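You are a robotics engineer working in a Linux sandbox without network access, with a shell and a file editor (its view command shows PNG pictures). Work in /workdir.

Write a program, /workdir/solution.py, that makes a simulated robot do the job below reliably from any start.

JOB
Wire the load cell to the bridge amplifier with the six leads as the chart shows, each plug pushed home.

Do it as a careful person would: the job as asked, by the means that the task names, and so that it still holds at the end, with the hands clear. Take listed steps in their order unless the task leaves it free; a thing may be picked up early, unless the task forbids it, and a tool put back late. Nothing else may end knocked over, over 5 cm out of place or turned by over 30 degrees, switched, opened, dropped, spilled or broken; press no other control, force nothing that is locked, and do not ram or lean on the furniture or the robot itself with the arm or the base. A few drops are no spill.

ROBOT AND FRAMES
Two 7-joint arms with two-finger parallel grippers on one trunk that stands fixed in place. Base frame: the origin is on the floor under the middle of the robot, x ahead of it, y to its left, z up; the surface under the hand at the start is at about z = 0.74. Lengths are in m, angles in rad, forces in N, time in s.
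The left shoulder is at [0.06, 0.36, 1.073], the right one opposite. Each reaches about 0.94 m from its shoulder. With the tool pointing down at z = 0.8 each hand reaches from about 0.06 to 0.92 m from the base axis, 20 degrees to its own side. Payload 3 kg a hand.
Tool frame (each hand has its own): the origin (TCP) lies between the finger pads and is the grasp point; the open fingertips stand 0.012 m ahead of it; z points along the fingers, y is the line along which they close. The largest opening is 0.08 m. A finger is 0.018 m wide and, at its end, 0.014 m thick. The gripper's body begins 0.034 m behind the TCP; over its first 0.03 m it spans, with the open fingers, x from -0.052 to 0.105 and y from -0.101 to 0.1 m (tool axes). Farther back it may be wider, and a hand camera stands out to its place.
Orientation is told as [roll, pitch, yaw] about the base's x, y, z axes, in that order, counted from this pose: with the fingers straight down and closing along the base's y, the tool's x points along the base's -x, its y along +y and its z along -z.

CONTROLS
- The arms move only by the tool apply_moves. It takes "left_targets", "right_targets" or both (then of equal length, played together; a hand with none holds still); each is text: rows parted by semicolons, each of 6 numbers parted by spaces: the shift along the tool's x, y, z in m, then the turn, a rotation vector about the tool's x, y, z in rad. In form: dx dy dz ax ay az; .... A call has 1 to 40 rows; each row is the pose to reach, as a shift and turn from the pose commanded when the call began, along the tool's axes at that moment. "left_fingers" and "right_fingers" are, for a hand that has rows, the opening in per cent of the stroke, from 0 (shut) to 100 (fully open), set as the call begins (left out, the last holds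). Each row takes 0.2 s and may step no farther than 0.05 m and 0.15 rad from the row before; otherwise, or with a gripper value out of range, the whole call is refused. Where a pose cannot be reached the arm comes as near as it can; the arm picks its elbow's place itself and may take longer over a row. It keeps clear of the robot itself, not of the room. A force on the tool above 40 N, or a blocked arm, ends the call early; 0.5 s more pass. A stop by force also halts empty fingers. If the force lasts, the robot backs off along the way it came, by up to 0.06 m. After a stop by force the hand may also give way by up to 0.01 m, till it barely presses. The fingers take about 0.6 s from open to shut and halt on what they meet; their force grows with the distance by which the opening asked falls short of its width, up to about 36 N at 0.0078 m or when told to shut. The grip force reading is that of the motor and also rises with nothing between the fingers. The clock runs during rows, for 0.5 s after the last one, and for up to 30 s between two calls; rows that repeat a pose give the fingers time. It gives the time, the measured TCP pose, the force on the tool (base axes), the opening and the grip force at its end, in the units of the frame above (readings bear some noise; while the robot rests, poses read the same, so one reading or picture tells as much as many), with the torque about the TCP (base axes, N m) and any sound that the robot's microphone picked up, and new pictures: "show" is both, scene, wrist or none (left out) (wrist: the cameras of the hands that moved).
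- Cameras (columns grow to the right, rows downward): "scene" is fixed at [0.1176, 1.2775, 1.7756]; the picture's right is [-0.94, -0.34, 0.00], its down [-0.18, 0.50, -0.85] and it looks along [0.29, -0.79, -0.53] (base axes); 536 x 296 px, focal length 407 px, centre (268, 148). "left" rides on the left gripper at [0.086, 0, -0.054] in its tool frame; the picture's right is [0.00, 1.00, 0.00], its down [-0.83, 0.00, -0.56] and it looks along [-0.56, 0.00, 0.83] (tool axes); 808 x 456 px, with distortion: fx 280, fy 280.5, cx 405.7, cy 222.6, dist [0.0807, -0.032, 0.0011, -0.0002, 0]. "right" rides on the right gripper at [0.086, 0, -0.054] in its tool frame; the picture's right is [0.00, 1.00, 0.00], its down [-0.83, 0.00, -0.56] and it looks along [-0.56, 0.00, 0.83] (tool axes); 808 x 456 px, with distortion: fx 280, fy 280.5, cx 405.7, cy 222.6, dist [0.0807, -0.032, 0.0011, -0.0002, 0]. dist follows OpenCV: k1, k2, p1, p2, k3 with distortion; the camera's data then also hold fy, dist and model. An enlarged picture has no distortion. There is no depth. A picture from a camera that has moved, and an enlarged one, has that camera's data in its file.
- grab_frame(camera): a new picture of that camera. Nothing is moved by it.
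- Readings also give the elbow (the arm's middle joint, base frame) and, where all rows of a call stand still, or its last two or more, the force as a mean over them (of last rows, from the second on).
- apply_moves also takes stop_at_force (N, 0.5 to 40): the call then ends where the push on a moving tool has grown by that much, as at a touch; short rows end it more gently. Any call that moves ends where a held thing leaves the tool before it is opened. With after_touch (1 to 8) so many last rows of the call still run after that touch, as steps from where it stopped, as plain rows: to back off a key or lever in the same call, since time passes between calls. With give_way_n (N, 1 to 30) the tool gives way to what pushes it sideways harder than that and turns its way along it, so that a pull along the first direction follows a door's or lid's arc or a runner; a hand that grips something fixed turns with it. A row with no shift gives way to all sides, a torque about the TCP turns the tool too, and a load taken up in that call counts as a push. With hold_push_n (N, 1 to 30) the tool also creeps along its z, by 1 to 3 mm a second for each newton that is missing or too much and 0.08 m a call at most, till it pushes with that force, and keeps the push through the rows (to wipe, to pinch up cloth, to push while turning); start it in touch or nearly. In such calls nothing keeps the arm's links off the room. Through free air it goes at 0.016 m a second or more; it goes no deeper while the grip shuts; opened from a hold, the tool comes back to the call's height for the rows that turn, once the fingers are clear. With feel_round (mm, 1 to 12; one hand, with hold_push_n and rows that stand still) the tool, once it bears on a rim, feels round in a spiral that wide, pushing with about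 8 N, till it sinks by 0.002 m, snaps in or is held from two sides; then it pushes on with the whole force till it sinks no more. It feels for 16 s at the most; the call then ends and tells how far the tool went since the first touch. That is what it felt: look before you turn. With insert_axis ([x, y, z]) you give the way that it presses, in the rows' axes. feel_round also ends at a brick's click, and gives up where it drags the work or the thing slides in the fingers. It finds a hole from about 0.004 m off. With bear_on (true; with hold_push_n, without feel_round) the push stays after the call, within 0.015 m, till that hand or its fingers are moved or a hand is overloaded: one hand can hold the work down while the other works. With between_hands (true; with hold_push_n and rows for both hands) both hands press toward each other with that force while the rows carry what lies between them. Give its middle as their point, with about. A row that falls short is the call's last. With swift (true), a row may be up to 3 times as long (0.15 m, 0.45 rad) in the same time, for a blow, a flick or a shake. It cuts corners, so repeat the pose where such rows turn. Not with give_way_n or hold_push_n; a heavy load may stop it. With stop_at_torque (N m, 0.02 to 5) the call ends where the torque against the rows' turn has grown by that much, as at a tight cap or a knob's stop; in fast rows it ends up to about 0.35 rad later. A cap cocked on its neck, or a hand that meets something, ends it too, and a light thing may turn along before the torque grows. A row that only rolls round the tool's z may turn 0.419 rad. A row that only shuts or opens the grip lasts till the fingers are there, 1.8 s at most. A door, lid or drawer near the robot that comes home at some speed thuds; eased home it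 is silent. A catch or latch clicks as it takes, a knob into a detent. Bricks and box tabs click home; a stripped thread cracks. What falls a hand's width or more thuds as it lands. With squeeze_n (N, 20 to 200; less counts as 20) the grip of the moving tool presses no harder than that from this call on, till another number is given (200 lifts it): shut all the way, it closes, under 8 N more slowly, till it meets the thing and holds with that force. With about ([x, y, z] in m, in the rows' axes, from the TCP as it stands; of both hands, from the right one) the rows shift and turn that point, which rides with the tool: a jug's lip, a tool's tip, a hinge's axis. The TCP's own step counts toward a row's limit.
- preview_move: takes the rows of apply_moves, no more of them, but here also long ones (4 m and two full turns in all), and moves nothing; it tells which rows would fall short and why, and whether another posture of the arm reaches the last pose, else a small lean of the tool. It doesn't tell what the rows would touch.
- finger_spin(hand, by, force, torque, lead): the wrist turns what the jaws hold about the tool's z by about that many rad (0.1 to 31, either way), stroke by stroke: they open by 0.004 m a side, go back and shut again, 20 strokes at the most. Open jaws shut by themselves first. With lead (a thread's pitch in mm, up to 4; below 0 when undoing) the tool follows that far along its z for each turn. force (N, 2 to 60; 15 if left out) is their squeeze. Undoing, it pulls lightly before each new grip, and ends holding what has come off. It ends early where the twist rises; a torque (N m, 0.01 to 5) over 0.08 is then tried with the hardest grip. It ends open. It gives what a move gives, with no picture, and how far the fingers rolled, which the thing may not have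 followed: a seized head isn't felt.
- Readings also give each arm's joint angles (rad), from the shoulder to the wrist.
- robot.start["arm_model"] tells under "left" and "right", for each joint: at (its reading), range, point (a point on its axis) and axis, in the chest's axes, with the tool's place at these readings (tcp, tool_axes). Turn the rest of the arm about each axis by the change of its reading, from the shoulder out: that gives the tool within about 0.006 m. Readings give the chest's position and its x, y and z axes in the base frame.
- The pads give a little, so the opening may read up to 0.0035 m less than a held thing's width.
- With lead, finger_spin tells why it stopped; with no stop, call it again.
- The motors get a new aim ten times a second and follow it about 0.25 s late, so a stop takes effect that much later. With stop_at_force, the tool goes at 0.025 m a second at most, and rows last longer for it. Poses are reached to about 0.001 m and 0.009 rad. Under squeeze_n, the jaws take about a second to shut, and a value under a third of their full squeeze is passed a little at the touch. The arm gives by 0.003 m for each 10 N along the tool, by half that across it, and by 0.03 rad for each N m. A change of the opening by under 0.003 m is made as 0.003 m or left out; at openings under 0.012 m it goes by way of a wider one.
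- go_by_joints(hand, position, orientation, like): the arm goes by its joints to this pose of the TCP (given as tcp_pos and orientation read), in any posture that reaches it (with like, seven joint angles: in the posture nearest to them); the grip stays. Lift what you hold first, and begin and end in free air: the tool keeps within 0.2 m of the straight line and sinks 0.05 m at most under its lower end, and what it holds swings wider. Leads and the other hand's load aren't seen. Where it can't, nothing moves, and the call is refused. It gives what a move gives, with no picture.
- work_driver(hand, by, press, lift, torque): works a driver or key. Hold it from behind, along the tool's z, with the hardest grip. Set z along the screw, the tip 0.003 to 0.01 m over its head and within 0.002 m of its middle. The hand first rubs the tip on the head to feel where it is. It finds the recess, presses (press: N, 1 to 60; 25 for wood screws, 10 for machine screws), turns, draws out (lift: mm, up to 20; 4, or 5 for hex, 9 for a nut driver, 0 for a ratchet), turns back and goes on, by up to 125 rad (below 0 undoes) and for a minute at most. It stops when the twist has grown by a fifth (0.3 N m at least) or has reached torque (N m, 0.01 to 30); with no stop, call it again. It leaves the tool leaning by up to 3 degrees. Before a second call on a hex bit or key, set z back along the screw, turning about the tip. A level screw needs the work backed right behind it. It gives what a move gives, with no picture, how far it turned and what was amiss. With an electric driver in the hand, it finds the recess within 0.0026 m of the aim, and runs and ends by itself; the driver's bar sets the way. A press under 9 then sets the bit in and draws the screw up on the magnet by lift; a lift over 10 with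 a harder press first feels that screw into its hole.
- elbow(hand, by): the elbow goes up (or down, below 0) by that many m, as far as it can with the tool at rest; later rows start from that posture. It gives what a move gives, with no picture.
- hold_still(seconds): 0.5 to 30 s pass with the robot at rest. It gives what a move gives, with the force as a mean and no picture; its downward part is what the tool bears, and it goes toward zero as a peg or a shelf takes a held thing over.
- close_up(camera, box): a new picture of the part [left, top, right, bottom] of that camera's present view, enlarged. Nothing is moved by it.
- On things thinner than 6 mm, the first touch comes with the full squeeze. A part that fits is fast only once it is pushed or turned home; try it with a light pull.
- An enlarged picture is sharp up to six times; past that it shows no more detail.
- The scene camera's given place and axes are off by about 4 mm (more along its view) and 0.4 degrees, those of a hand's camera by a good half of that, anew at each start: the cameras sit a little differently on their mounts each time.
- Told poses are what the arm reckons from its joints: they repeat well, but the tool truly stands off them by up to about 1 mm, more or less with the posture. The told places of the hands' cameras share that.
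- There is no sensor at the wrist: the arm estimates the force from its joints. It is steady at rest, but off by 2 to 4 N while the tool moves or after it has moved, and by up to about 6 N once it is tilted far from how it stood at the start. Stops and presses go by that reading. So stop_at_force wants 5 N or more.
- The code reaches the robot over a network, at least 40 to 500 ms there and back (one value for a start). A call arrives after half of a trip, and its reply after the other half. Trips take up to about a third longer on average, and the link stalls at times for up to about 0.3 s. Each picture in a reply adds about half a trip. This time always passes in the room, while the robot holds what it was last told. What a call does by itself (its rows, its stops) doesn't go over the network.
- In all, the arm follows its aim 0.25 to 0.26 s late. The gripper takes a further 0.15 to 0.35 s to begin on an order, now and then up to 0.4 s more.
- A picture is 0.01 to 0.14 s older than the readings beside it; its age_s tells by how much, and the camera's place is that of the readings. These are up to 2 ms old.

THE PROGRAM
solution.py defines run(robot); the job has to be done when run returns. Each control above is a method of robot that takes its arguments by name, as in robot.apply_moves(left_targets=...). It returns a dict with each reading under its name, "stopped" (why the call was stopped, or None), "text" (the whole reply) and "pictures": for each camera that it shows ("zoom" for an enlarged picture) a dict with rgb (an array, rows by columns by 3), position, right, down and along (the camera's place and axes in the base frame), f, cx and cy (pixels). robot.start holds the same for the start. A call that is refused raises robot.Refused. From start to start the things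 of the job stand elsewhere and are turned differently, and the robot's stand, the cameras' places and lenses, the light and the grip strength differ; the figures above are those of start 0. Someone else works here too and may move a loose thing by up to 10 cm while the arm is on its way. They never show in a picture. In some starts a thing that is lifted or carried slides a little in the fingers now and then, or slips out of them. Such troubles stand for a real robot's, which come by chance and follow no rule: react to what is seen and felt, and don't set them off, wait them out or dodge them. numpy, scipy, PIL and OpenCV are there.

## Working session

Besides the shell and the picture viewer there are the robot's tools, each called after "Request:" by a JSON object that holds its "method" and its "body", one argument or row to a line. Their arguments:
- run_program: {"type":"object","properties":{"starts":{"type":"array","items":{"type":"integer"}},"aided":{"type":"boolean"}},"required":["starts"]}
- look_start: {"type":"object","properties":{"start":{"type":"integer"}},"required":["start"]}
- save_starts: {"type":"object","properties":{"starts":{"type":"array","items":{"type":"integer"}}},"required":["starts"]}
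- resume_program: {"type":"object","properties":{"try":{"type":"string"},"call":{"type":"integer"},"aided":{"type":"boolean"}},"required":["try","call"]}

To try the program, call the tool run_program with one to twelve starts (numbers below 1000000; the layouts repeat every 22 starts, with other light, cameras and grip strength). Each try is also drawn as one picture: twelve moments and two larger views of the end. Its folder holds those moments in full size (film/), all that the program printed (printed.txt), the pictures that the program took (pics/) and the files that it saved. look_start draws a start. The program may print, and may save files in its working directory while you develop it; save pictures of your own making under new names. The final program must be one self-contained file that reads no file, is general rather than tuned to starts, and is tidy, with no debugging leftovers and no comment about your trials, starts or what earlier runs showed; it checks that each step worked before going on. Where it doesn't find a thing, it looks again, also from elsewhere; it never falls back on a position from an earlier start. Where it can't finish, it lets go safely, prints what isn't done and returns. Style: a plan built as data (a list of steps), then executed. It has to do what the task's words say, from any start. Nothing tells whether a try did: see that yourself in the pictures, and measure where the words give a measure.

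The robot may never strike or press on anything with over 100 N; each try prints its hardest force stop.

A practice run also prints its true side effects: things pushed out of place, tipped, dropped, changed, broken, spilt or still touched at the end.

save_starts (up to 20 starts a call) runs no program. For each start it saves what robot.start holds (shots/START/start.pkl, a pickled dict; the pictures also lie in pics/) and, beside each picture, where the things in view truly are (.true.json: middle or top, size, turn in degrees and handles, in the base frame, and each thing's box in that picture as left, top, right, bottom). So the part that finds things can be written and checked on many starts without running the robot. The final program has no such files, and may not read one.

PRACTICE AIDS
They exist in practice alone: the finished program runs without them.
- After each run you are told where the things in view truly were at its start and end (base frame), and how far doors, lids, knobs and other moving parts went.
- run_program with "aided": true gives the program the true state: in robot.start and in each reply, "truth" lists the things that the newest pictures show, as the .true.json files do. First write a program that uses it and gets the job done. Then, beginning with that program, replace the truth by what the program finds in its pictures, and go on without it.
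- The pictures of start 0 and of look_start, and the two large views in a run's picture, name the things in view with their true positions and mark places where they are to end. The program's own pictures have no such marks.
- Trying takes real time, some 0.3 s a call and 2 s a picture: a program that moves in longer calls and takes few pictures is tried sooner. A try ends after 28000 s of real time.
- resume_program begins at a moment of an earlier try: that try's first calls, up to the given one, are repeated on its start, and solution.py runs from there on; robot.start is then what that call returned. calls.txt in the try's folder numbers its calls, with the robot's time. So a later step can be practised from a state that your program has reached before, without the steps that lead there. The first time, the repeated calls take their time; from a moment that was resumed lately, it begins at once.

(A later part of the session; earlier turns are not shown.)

View /workdir/view/a.png

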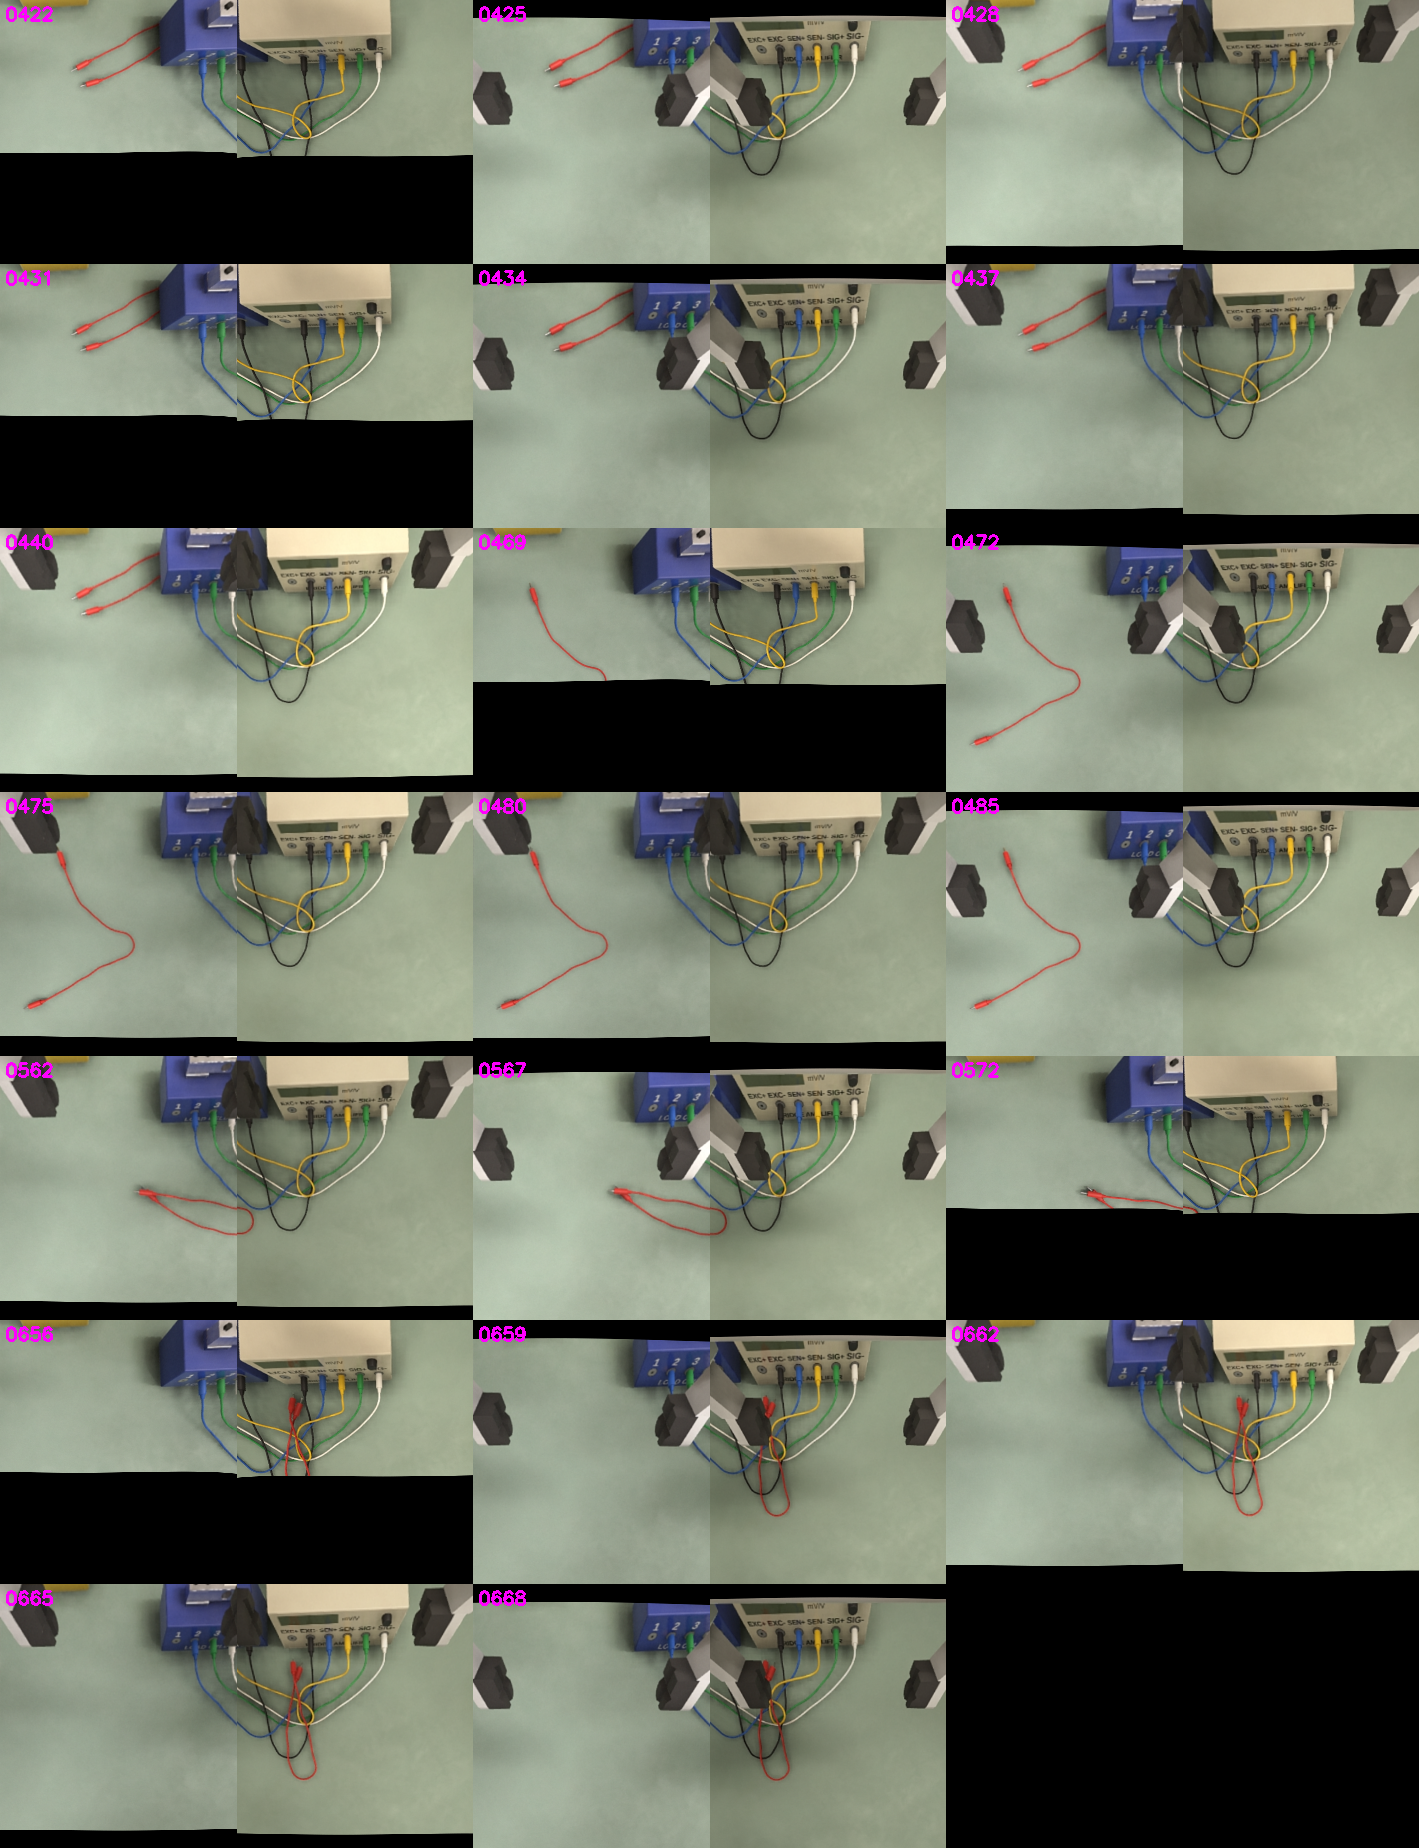

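```bash
cd /workdir && ls && cat mk.sh && cat final.py && wc -l src/* && cat src/70_job*
```

```text
__pycache__
aimerr.py
bt.py
build.py
cross.py
dev.py
devres.py
devtail.py
e12.py
ed.py
final.py
firsts.py
follow.py
held_data.py
hlist.py
hside.py
hv2.py
hview.py
jt.py
kin.py
land.py
lg.sh
lib0.py
lim.py
mk.sh
mont.py
ov.py
ov2.py
ov3.py
pics
pushes.py
q6fit.py
runs
sheet.py
shots
solution.py
src
src_v1
src_v10
src_v11
src_v2
src_v3
src_v4
src_v5
src_v6
src_v7
src_v9
src_v9a
start0
sv
t_brace.py
t_case.py
t_exp.py
t_feed.py
t_free.py
t_law.py
t_pull.py
t_push.py
t_roll.py
tgap.py
tw.py
util.py
vac.py
view
#!/bin/sh
# dev build: src + optional experiment + logging tail
cd /workdir; cat src/*.py $1 devtail.py > solution.py; python -m py_compile solution.py
import glob,re,ast
s=''.join(open(f).read() for f in sorted(glob.glob('/workdir/src/*.py')))
s=''.join(l for l in s.splitlines(True) if not re.match(r'\s*(log\(|trace\b|if known and .*: log\()',l))
s=s.replace('''            except Setback as trouble:
                if self.hands.holds''','''            except Setback:
                if self.hands.holds''')
s=re.sub(r'\n{4,}','\n\n\n',s).rstrip()+'\n'
assert not re.search(r'(?<![.\w])log\(',s)
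t=ast.parse(s)
for n in ast.walk(t):
    names=[n.name] if isinstance(n,(ast.FunctionDef,ast.ClassDef)) else [(a.asname or a.name) for a in n.names] if isinstance(n,(ast.Import,ast.ImportFrom)) else [n.id] if isinstance(n,ast.Name) and isinstance(n.ctx,ast.Store) else []
    for k in names:
        if len(re.findall(r'\b'+k+r'\b',s))<2: print('unused',k)
open('/workdir/solution.py','w').write(s);print(len(s.splitlines()),'lines; longest',max(map(len,s.splitlines())))
   53 src/10_head.py
   93 src/20_picture.py
  150 src/30_box.py
  209 src/40_leads.py
  154 src/50_hands.py
  297 src/60_grips.py
   68 src/65_held.py
  122 src/68_plugging.py
  513 src/70_job.py
 1659 total
# ---------------------------------------------------------------- the job

# Places (x, y to the hand's own side, z) and tilts from which the hands' cameras survey the bench.
LOOKOUTS = [((0.53, 0.22, 1.15), rad(-20)), ((0.45, 0.28, 1.12), rad(-25)), ((0.64, 0.34, 1.08), rad(-10))]
BOX_SIDE = {"cell": 1, "amplifier": -1}
CREEP = 0.003       # speed of fingertips that bear on an instrument
SEARCH = [(0, 0), (0, 0.0015), (0.0013, -0.0008), (-0.0013, -0.0008)]     # leftward and upward from a socket's middle


class Job:
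    def __init__(self, robot):
        self.hands = Hands(robot)
        self.boxes = {}
        self.bench = None
        self.order = list(COLOURS)
        self.pinned = {}
        self.stuck = []
        self.snagged = set()
        self.seated = set()
        self.tried = []

    def socket(self, colour, name):
        """Index of the socket that the chart gives a lead on this instrument."""
        cell, _, amplifier = CHART[COLOURS.index(colour)]
        return LABELS[name].index(cell if name == "cell" else amplifier)

    def open_ends(self, colour):
        return [name for name in LABELS if (colour, name) not in self.seated]

    # ---- moving

    def route(self, hand, target):
        """Waypoints that bring a hand to a pose over everything on the bench."""
        start = self.hands.pose(hand)
        return [shifted(end, max(TRAVEL - end[2], 0) * UP) for end in (start, target)] + [target]

    def anchor(self, colour, name):
        """Where the cord leaves a plug that is in its socket."""
        return self.boxes[name].sockets()[self.socket(colour, name)] - 0.05 * self.boxes[name].inward

    def go(self, hand, *waypoints, **options):
        if not self.hands.move(hand, *waypoints, **options):
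            raise Setback("a move was stopped: " + self.hands.reply["stopped"])

    def reached(self, hand, target):
        miss = self.hands.pose(hand) - target
        return np.linalg.norm(miss[:3]) < 0.01 and abs(miss[3:]).max() < 0.06

    def travel(self, targets, **options):
        if not self.hands.move_both({hand: self.route(hand, target) for hand, target in targets.items()}, **options):
            raise Setback("a move was stopped: " + self.hands.reply["stopped"])
        for hand, target in targets.items():
            if not self.reached(hand, target):
                raise Setback(f"the {hand} arm fell short")

    def stand(self, place, tilt):
        targets = {hand: camera_pose(np.multiply(place, [1, SIDE[hand], 1]), 0, tilt) for hand in HANDS}
        if any(self.hands.twisted(hand) for hand in HANDS):
            self.park()
        self.travel(targets, opening=STROKE)

    def park(self):
        """Put down what the hands still hold, and take them well clear of the work."""
        hands = self.hands
        for hand in sorted(HANDS, key=hands.holds):
            if hands.holds(hand):
                here = hands.pose(hand)
                if here[2] > BENCH + 0.045:
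                    hands.move(hand, *self.route(hand, pose([min(here[0], 0.6), here[1], TRAVEL], *here[3:])), speed=0.1)
                self.put_down(hand)
            if not self.reached(hand, PARKED[hand]):
                any(hands.move(hand, *self.route(hand, PARKED[hand]), speed=speed) for speed in (0.2, 0.05))
            if hands.twisted(hand) or not self.reached(hand, PARKED[hand]):
                log("untwist", hand, hands.pose(hand))
                hands.untwist(hand, PARKED[hand])

    # ---- looking

    def picture(self, hand, around=None):
        picture = self.hands.picture(hand, around)
        for box in self.boxes.values():
            for low, high in box.blocks():
                picture.hide(box.world(corners(low - 0.001, high + 0.001)))
        return picture

    def locate(self, picture, name):
        """Find an instrument in a picture: where it was last seen, or else anywhere."""
        known = self.boxes.get(name)
        box = known and fit_box(known, picture)
        if not box or np.linalg.norm(box.middle - known.middle) > 0.004:
            guesses = box, known and fit_box(known, picture, reach=0.016), find_box(picture, name)
            fits = [fit for guess in guesses if guess and (fit := fit_box(guess, picture))]
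            box = max(fits, key=lambda fit: fit.rings, default=None)
        if box:
            if known and np.linalg.norm(box.middle - known.middle) > 0.002: log("box", name, box.middle - known.middle, np.degrees(box.yaw - known.yaw))
            self.boxes[name] = replace(box, filled=known.filled) if known else box
        return box

    def find_instruments(self):
        """Look at both panels; gives the picture of each."""
        found = set()
        for place in ((0.52, 0.17, 0.93), (0.48, 0.22, 0.95), (0.56, 0.15, 0.92)):
            self.stand(place, rad(25))
            pictures = [self.hands.picture(hand) for hand in HANDS]
            found |= {name for name, picture in zip(LABELS, pictures) if self.locate(picture, name)}
            if len(found) == len(LABELS):
                return dict(zip(LABELS, pictures))
        raise Setback("the instruments were not found")

    def plans(self, lookout):
        self.stand(*lookout)
        return [Plan(self.picture(hand), (0.62, 0.0), (0.36, 0.72), 0.0015) for hand in HANDS]

    def planner(self, survey):
        anchors = {colour: self.anchor(colour, name) for colour, name in self.seated}
        return Planner(self.hands, self.boxes, survey, self.bench, anchors, self.tried)

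    def map_bench(self, colours):
        """See where the bench is bare and which of these leads run under an instrument."""
        survey = Survey([plan for lookout in LOOKOUTS[::-1] for plan in self.plans(lookout)])
        self.bench = survey.seen
        planner = self.planner(survey)
        for colour in colours:
            if len(plugs := survey.plugs(colour)[:2]) == 2 and (name := planner.pinning(plugs)):
                self.pinned[colour] = name

    def find_leads(self, colours):
        """Survey the bench, from more and more places, till the loose plugs of these leads are seen."""
        plans, wanted = [], {colour: len(self.open_ends(colour)) for colour in colours}
        for lookout in LOOKOUTS:
            plans += self.plans(lookout)
            survey = Survey(plans)
            plugs = {colour: [plug for plug in survey.plugs(colour) if plug.score > 0.33][:wanted[colour]] for colour in colours}
            if all(sum(plug.score > 0.47 for plug in plugs[colour]) == wanted[colour] for colour in colours):
                break
        return self.planner(survey), plugs

    def find_lead(self, colour):
        planner, plugs = self.find_leads([colour])
        if not plugs[colour]:
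            raise Setback(f"no loose {colour} plug is in sight")
        return planner, plugs[colour]

    # ---- taking hold and letting go

    def aim(self, grip):
        """The grip's pose, corrected by a close look from over it."""
        middle = grip.pose[:3] * [1, 1, 0] + BENCH * UP
        plan = Plan(self.picture(grip.hand, middle + corners([-0.06, -0.06, 0], [0.06, 0.06, 0])), middle, 0.06, 0.0005)
        if grip.tail:
            points, _ = Survey([plan]).cord(grip.plug.colour)
            aside = heading(grip.pose[3] + np.pi / 2)
            near = points[(abs((points - middle) @ heading(grip.pose[3])) < 0.007) & (abs((points - middle) @ aside) < 0.012)]
            if len(near):
                return shifted(grip.pose, np.median((near - middle) @ aside) * aside)
        else:
            for plug in plan.plugs(grip.plug.colour):
                if np.linalg.norm(plug.centre - grip.plug.centre) < 0.018 and abs(wrap(plug.yaw - grip.plug.yaw)) < rad(20):
                    return self.hands.unwound(grip.hand, plug_pose(plug, grip.backward, grip.pose[4], grip.skew))
        raise Setback(f"the {grip.plug.colour} lead is not where it was seen")

    def take(self, planner, grip):
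        hands, hand = self.hands, grip.hand
        self.tried.append(grip)
        self.travel({**PARKED, hand: shifted(grip.pose, 0.125 * UP + 0.015 * heading(grip.pose[3]))}, opening=grip.opening)
        target = self.aim(grip)
        if planner.room(target) < 0.003:
            target[3] = grip.pose[3]
        if planner.room(target) < 0.001:
            raise Setback(f"there is no room for the hand at the {grip.plug.colour} lead")
        hands.move(hand, shifted(target, 0.09 * UP), shifted(target, 0.018 * UP), speed=0.1)
        hands.move(hand, target, speed=0.012, stop_at_force=6)
        if hands.pose(hand)[2] > target[2] + 0.006:
            raise Setback(f"the fingers did not get down to the {grip.plug.colour} lead")
        hands.move(hand, opening=0)
        for _ in range(2):
            if not hands.holds(hand):       # the lead may be propped up on others
                hands.move(hand, opening=grip.opening)
                hands.move(hand, shifted(hands.pose(hand), 0.011 * UP), speed=0.03)
                hands.move(hand, opening=0)
        least, most = (0.001, 0.0055) if grip.tail else (0.009, 0.0125)
        if not least < hands.opening(hand) < most:
            hands.move(hand, opening=grip.opening)
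            raise Setback(f"the fingers did not close on the {grip.plug.colour} lead alone")
        if grip.plug.colour not in self.pinned and len(poses := planner.slipping_out(replace(grip, pose=target))) > 1:
            log("slip out", planner.free_run(grip.plug), len(poses))
            self.lift(grip, poses[0], poses[-1])

    def let_go(self, hand, away=0):
        self.hands.move(hand, opening=0.02)
        self.hands.move(hand, shifted(self.hands.pose(hand), 0.04 * UP + away), speed=0.08)

    def put_down(self, hand):
        here = self.hands.pose(hand)
        self.hands.move(hand, shifted(here, (lowest(here[4]) + 0.002 - here[2]) * UP), speed=0.012, stop_at_force=6)
        self.let_go(hand, 0.07 * UP)

    def lift(self, grip, *waypoints):
        """Raise a lead gently; if it catches on something, put it back."""
        hands, hand, colour = self.hands, grip.hand, grip.plug.colour
        start, pops = hands.pose(hand), hands.heard.count("pop")
        raised = hands.move(hand, *waypoints, stop_at_force=10)
        if hands.heard.count("pop") > pops:
            self.seated -= {(colour, name) for name in LABELS}
        elif raised:
            return
        self.snagged.add(colour)
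        if hands.holds(hand):
            self.go(hand, shifted(start, min(hands.pose(hand)[2] - start[2], 0.14) * UP), shifted(start, 0.012 * UP), speed=0.1)
            self.put_down(hand)
        raise Setback(f"the {colour} lead did not come up freely")

    def laying_down(self, planner, grip, yaw, drapes=()):
        return planner.laying_down(grip, yaw, BOX_SIDE[self.open_ends(grip.plug.colour)[0]], drapes)

    def lay_down(self, grip, over, down):
        """Bring the plug of the held lead to a bare place and let go."""
        start, height = self.hands.pose(grip.hand), max(over[2], TRAVEL)
        self.lift(grip, *(shifted(end, (height - end[2]) * UP) for end in (start, over)))
        self.go(grip.hand, over, shifted(down, 0.012 * UP), speed=0.1)
        self.put_down(grip.hand)

    def relocate(self, planner, grips, drapes=()):
        """Lay a plug elsewhere, by the best grip with which that can be done."""
        for grip in sorted(grips, key=lambda grip: grip.cost)[:25]:
            if poses := self.laying_down(planner, grip, grip.pose[3], drapes):
                log("relocate", grip)
                self.take(planner, grip)
                return self.lay_down(grip, *poses)
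        raise Setback("no hand can get at a lead")

    def lay_out(self, planner, grip, name, curl):
        """Hoist a lead by the plug that is meant for this instrument, and lay its other plug ready."""
        hand, colour = grip.hand, grip.plug.colour
        over, lowered = planner.laying_out(grip, curl, self.anchor(colour, name))
        start = self.hands.pose(hand)
        self.lift(grip, shifted(start, 0.14 * UP), shifted((2 * start + over) / 3, 0.2 * UP), over)
        for target in (lowered, pose([0.52, 0.1 * SIDE[hand], 1.0], 0, TILT)):
            self.go(hand, target, speed=0.1)
            if not self.hands.twisted(hand) or self.hands.untwist(hand, target):    # hoisting may turn the shoulder over
                break
        self.hands.untwist(hand, shifted(self.hover(colour, name), 0.135 * UP - 0.08 * self.boxes[name].inward))

    # ---- getting ready

    def draw_out(self, planner, plugs, box):
        """Lean the instrument with the right hand while the left one draws the lead out from under it."""
        hands, colour = self.hands, plugs[0].colour
        near, far = sorted(plugs, key=lambda plug: box.local(plug.centre)[0])
        between = np.array([(near.at(-run) + far.at(-run)) / 2 for run in np.arange(0, 0.2, 0.005)])
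        entry = box.local(between[box.distance(between).argmin()])      # the legs may hold the nearest foot between them
        ways = [tipping_poses(box, way) for way in ((1, -1) if entry[0] < BOX_DEPTH / 2 else (-1, 1)) if (box.name, way) in TIPPING_HOLDS]
        ways = [way for way in ways if all(hands.slack("right", target) > 0 for target in way)]
        grips = [grip for plug in plugs for grip in planner.any_grips(plug) if grip.hand == "left"]
        if not (ways and grips):
            raise Setback(f"no hand can get at the {colour} lead")
        clear, touching, leaning = ways[self.stuck.count(colour) % len(ways)]
        grip = min(grips, key=lambda grip: grip.cost - 2 * grip.backward + 1.5 * (grip.plug is far))
        start, end, rest = planner.drawing_out(grip, near if grip.plug is far else far, box)
        log("draw out", plugs, grip, end[:2], rest[:2], entry, len(ways))
        self.take(planner, grip)
        self.go("left", start, speed=0.05)
        for share in (0.07, 0.14, 0.21, 0.28):
            if hands.crowded("right", shifted(clear, 0.05 * UP + 0.01 * box.leftward), clear, leaning):
                hands.move("left", start + share * (end - start), stop_at_force=7)
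        self.travel({"right": shifted(clear, 0.05 * UP)}, opening=0)
        self.go("right", clear, speed=0.02, stop_at_force=8)
        any(hands.move("right", *route, speed=CREEP, stop_at_force=30) for route in ([touching, leaning], [leaning]))
        drawn = hands.move("left", end, stop_at_force=8)
        log("drawn", drawn, hands.pose("left") - end, hands.force("left"), hands.force("right"))
        any(hands.move("right", *route, speed=CREEP) for route in ([touching, clear], [clear], [clear]))
        self.go("right", shifted(clear, 0.03 * UP), speed=0.01)
        self.travel({"right": PARKED["right"]})
        if drawn:
            del self.pinned[colour]
        else:
            self.stuck.append(colour)
        hands.move("left", rest if drawn else (start + hands.pose("left")) / 2, speed=0.05)
        self.put_down("left")

    def free(self, colour):
        if colour in self.pinned:
            planner, plugs = self.find_lead(colour)
            if len(plugs) < 2:
                raise Setback(f"only one {colour} plug is in sight")
            self.draw_out(planner, plugs, self.boxes[self.pinned[colour]])
            self.find_instruments()
            self.map_bench([colour] if self.seated else COLOURS)
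        if colour in self.pinned:
            raise Setback(f"the {colour} lead still runs under the {self.pinned[colour]}")

    def make_room(self, name):
        """Push back the other instrument's near end if it stands so far forward that it is in the hand's way."""
        other = next(other for other in LABELS if other != name)
        index = 5 if BOX_SIDE[name] > 0 else 0
        for _ in range(3):
            box, near = self.boxes[name], self.boxes[other]
            ahead = -box.local(near.at(0, BOX_SIDE[name] * BOX_WIDTH / 2, 0))[0]
            if ahead < 0.012 or Plugging(self.hands, "right", self.boxes, name, index).swing(socket_pose(box, index, FIRM_LIE))[1] > rad(10.5):
                return
            before, clear, *stroke = (pushing_pose(near, BOX_SIDE[name] * 0.1, distance)
                                      for distance in (-0.03, -0.009, *np.arange(0, ahead - 0.003, 0.2 * CREEP)))
            stroke = [target for target in stroke if box.distance(hand_points(target)).min() > 0.001] or [clear]
            log("push back", other, ahead, len(stroke) * 0.2 * CREEP)
            self.travel({**PARKED, "right": shifted(before, (TRAVEL - before[2]) * UP)}, opening=0)
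            self.go("right", before, clear, stop_at_force=8)
            self.hands.move("right", stroke[0], stroke[-1], speed=CREEP, stop_at_force=30)
            log("pushed", self.hands.force("right"))
            self.hands.move("right", shifted(self.hands.pose("right"), -0.007 * near.inward), speed=2 * CREEP)
            self.go("right", before, speed=0.05)
            self.find_instruments()
        raise Setback(f"the {other} is still in the way")

    def drape(self, colour):
        return [self.anchor(colour, name) for name in LABELS]

    def sort_leads(self, rank):
        """Put the leads from this rank on into the order in which they get least in each other's way."""
        colours = self.order[rank:]
        if len(colours) < 2 or any(len(self.open_ends(colour)) < 2 for colour in colours):
            return
        planner, plugs = self.find_leads(colours)
        middle = np.mean([box.middle for box in self.boxes.values()], 0)
        away = {colour: max((np.linalg.norm(plug.centre - middle) for plug in plugs[colour]), default=0) for colour in colours}
        buried = {(first, later): sum(overhung(plug.centre, self.drape(first)) > 0 for plug in plugs[later])
                  for first, later in permutations(colours, 2)}
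        dragged = dict.fromkeys(buried, 0)
        for upper, lower, place in planner.overlaps:
            if (lower, upper) in dragged:
                dragged[lower, upper] += 0.3 + any(np.linalg.norm(place - plug.centre) < HOOK for plug in plugs[lower])

        def trouble(order):
            return (sum(max(buried[first, later] for first in order[:i]) ** 2 / 4 - 0.3 * i * away[later] for i, later in enumerate(order) if i)
                    + sum(dragged[pair] for pair in combinations(order, 2)))

        self.order[rank:] = min(permutations(colours), key=trouble)
        log("order", self.order[rank:], {k: v for k, v in dragged.items() if v})

    def clear_way(self, rank):
        """See that each later lead has a plug beyond the ground on which this one will fall."""
        if len(self.open_ends(self.order[rank])) < 2:
            return
        plugs = None
        for later, colour in enumerate(self.order[rank + 1:], rank + 1):
            if not plugs:
                planner, plugs = self.find_leads(self.order[later:])
            if plugs[colour] and all(overhung(plug.centre, self.drape(self.order[rank])) > 0 for plug in plugs[colour]):
                log("clear", plugs[colour])
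                self.relocate(planner, [grip for plug in plugs[colour] for grip in planner.any_grips(plug)],
                              [self.drape(earlier) for earlier in self.order[rank:later]])
                plugs = None

    # ---- plugging in

    def hover(self, colour, name):
        box = self.boxes[name]
        return shifted(socket_pose(box, self.socket(colour, name)), 0.04 * UP - (PIN + 0.025) * box.inward)

    def look_at(self, hand, name):
        if not self.locate(self.hands.picture(hand), name):
            raise Setback(f"the {name} is not where it was seen")
        return self.boxes[name]

    def approach(self, hand, colour, name):
        """Carry a plug to over its socket, and see that the instrument still stands there."""
        for _ in range(3):
            hover = self.hover(colour, name)
            self.travel({hand: shifted(hover, (TRAVEL - hover[2]) * UP)}, speed=0.15)
            self.look_at(hand, name)
            if np.linalg.norm((self.hover(colour, name) - hover)[:3]) < 0.01:
                return
        raise Setback(f"the {name} does not stay in one place")

    def lie(self, hand):
        """See how the plug lies in the fingers, with the other hand's camera beside it."""
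        hands, here = self.hands, self.hands.pose(hand)
        watcher, side, fits = OTHER[hand], -SIDE[hand], []
        for behind in (0.125, 0.15):
            place = here[:3] - behind * heading(here[3]) + 0.32 * heading(here[3] + side * np.pi / 2)
            place = [place[0], max(place[1], RIGHTMOST), TRAVEL + 0.02]
            self.travel({watcher: camera_pose(place, here[3] - side * rad(65), rad(38))}, opening=STROKE)
            fits.append(held_plug(hands.picture(watcher, here[:3] + corners([-0.035, 0, -0.035], [0.05, 0, 0.02])), here))
            log("lie", np.r_[fits[-1][0][:3] * 1000, np.degrees(fits[-1][0][3])].round(1), fits[-1][1])
            if fits[-1][1] > 0.58:
                break
        return max(fits, key=lambda fit: fit[1])[0]

    def insert(self, hand, colour, name):
        self.approach(hand, colour, name)
        for leftward, upward in SEARCH:
            self.go(hand, self.hover(colour, name), speed=0.06)
            lie, box = self.lie(hand), self.look_at(hand, name)
            if not (self.hands.holds(hand) and rad(17) < TILT - lie[3] < rad(49)):
                raise Setback(f"the {colour} plug does not lie well in the fingers")
            plugging = Plugging(self.hands, hand, self.boxes, name, self.socket(colour, name))
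            home = shifted(plugging.home(lie), leftward * box.leftward + upward * UP)
            box.filled |= {plugging.index}
            if plugging.enter(home) or not plugging.withdraw(home):
                if not plugging.snapped:
                    plugging.take_anew()
                return self.release(plugging, colour) or self.press_home(hand, colour, name)
        raise Setback(f"the {colour} plug did not go into its socket")

    def release(self, plugging, colour):
        """Let go of a plug that stands in its socket; tells whether it has gone home."""
        try:
            self.let_go(plugging.hand, -0.015 * plugging.box.inward)
        finally:
            if plugging.snapped:
                self.seated.add((colour, plugging.box.name))
        return plugging.snapped

    def press_home(self, hand, colour, name):
        """Take hold of a plug that stands in its socket, and push it; if that does not help, take it out to begin anew."""
        for last in (False, False, True):
            hover = self.hover(colour, name)
            self.travel({OTHER[hand]: PARKED[OTHER[hand]], hand: hover}, opening=0.02, speed=0.1)
            self.look_at(hand, name)
            plugging = Plugging(self.hands, hand, self.boxes, name, self.socket(colour, name))
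            if plugging.take_anew() and last and not plugging.snapped and plugging.withdraw(plugging.home(FIRM_LIE)):
                self.go(hand, hover, speed=0.03)
            elif self.release(plugging, colour):
                return
        raise Setback(f"the {colour} plug did not go home")

    def ways_to_plug(self, planner, plugs, ends):
        """Cost, grip, instrument and curl of each way to take one of these plugs straight to its socket."""
        for plug, other in zip(plugs, plugs[::-1]):
            curl = planner.curl(plug, other) if other is not plug else 0
            for grip in planner.plug_grips(plug):
                for name in ends:
                    home = socket_pose(self.boxes[name], self.socket(plug.colour, name))
                    strain = planner.strain(grip.hand, home)
                    if strain < 1 and (grip.hand == "right" or home[1] > RIGHTMOST + 0.29):
                        yield grip.cost + strain + 1.5 * (curl == BOX_SIDE[name]), grip, name, curl or -BOX_SIDE[name]

    def connect(self, rank):
        """Plug in both ends of a lead; where neither plug lies handy, lay one anew."""
        colour = self.order[rank]
        self.pinned.pop(colour, None)
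        if colour in self.snagged and len(self.open_ends(colour)) == 2:
            self.snagged.remove(colour)
            self.map_bench([colour])
            self.free(colour)
        for _ in range(7):
            ends = self.open_ends(colour)
            if not ends:
                return
            planner, plugs = self.find_lead(colour)
            log(colour, plugs)
            ways = list(self.ways_to_plug(planner, plugs, ends))
            handy = [way for way in ways if way[1].cost < 2]
            if not handy:
                grips = [grip for plug in plugs for grip in planner.any_grips(plug)]
                handy = [way for way in ways if way[1].cost <= min(grip.cost for grip in grips)]
            if not handy:
                self.relocate(planner, grips)
                continue
            _, grip, name, curl = min(handy, key=lambda way: way[0])
            log("direct", name, grip, "twisted" * (curl == BOX_SIDE[name]))
            self.take(planner, grip)
            try:
                if len(ends) == 2:
                    self.lay_out(planner, grip, name, curl)
                else:
                    self.lift(grip, shifted(self.hands.pose(grip.hand), 0.12 * UP))
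                self.insert(grip.hand, colour, name)
            except Setback as trouble:
                log("trouble", trouble)
                if self.hands.holds(grip.hand) and (poses := self.laying_down(planner, grip, self.hands.pose(grip.hand)[3])):
                    self.lay_down(grip, *poses)
                raise
        raise Setback(f"the {colour} lead did not come to lie handy")

    # ---- checking

    def inspect(self):
        """Strike off the plugs that have left their sockets, and press those that were not heard to go home."""
        for name, picture in self.find_instruments().items():
            box = self.boxes[name]
            box.filled = frozenset(index for index in box.filled if not vacant(picture, box, index))
        standing = {(colour, name) for colour in COLOURS for name in LABELS if self.socket(colour, name) in self.boxes[name].filled}
        self.seated &= standing
        log("inspect", len(standing), len(self.seated), self.hands.heard.count("snap"), self.hands.heard.count("pop"))
        for end in sorted(standing - self.seated):
            self.press_home(max(HANDS, key=lambda hand: self.hands.slack(hand, self.hover(*end))), *end)

    def attempt(self, step, *arguments):
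        """Carry out a step of the plan; after a setback, clear the hands, look round and begin the step anew."""
        for again in (False, True, True, True):
            try:
                if again:
                    self.park()
                    self.inspect()
                step(*arguments)
                return True
            except (Setback, self.hands.robot.Refused) as trouble:
                print(trouble)
        return False


def run(robot):
    job = Job(robot)
    wiring = [(step, rank) for rank in range(len(CHART)) for step in (job.sort_leads, job.clear_way, job.connect)]
    plan = [(job.find_instruments,), (job.map_bench, COLOURS),
            *((job.free, colour) for colour in COLOURS), *((job.make_room, name) for name in LABELS),
            *wiring, (job.inspect,), *wiring, (job.inspect,)]
    for step in plan:
        if not job.attempt(*step) and job.bench is None:
            break
    job.attempt(job.park)
    missing = [f"{colour} lead to the {name}" for colour in COLOURS for name in job.open_ends(colour)]
    print("Not done: " + ", ".join(missing) if missing else "All twelve plugs are home.")
```

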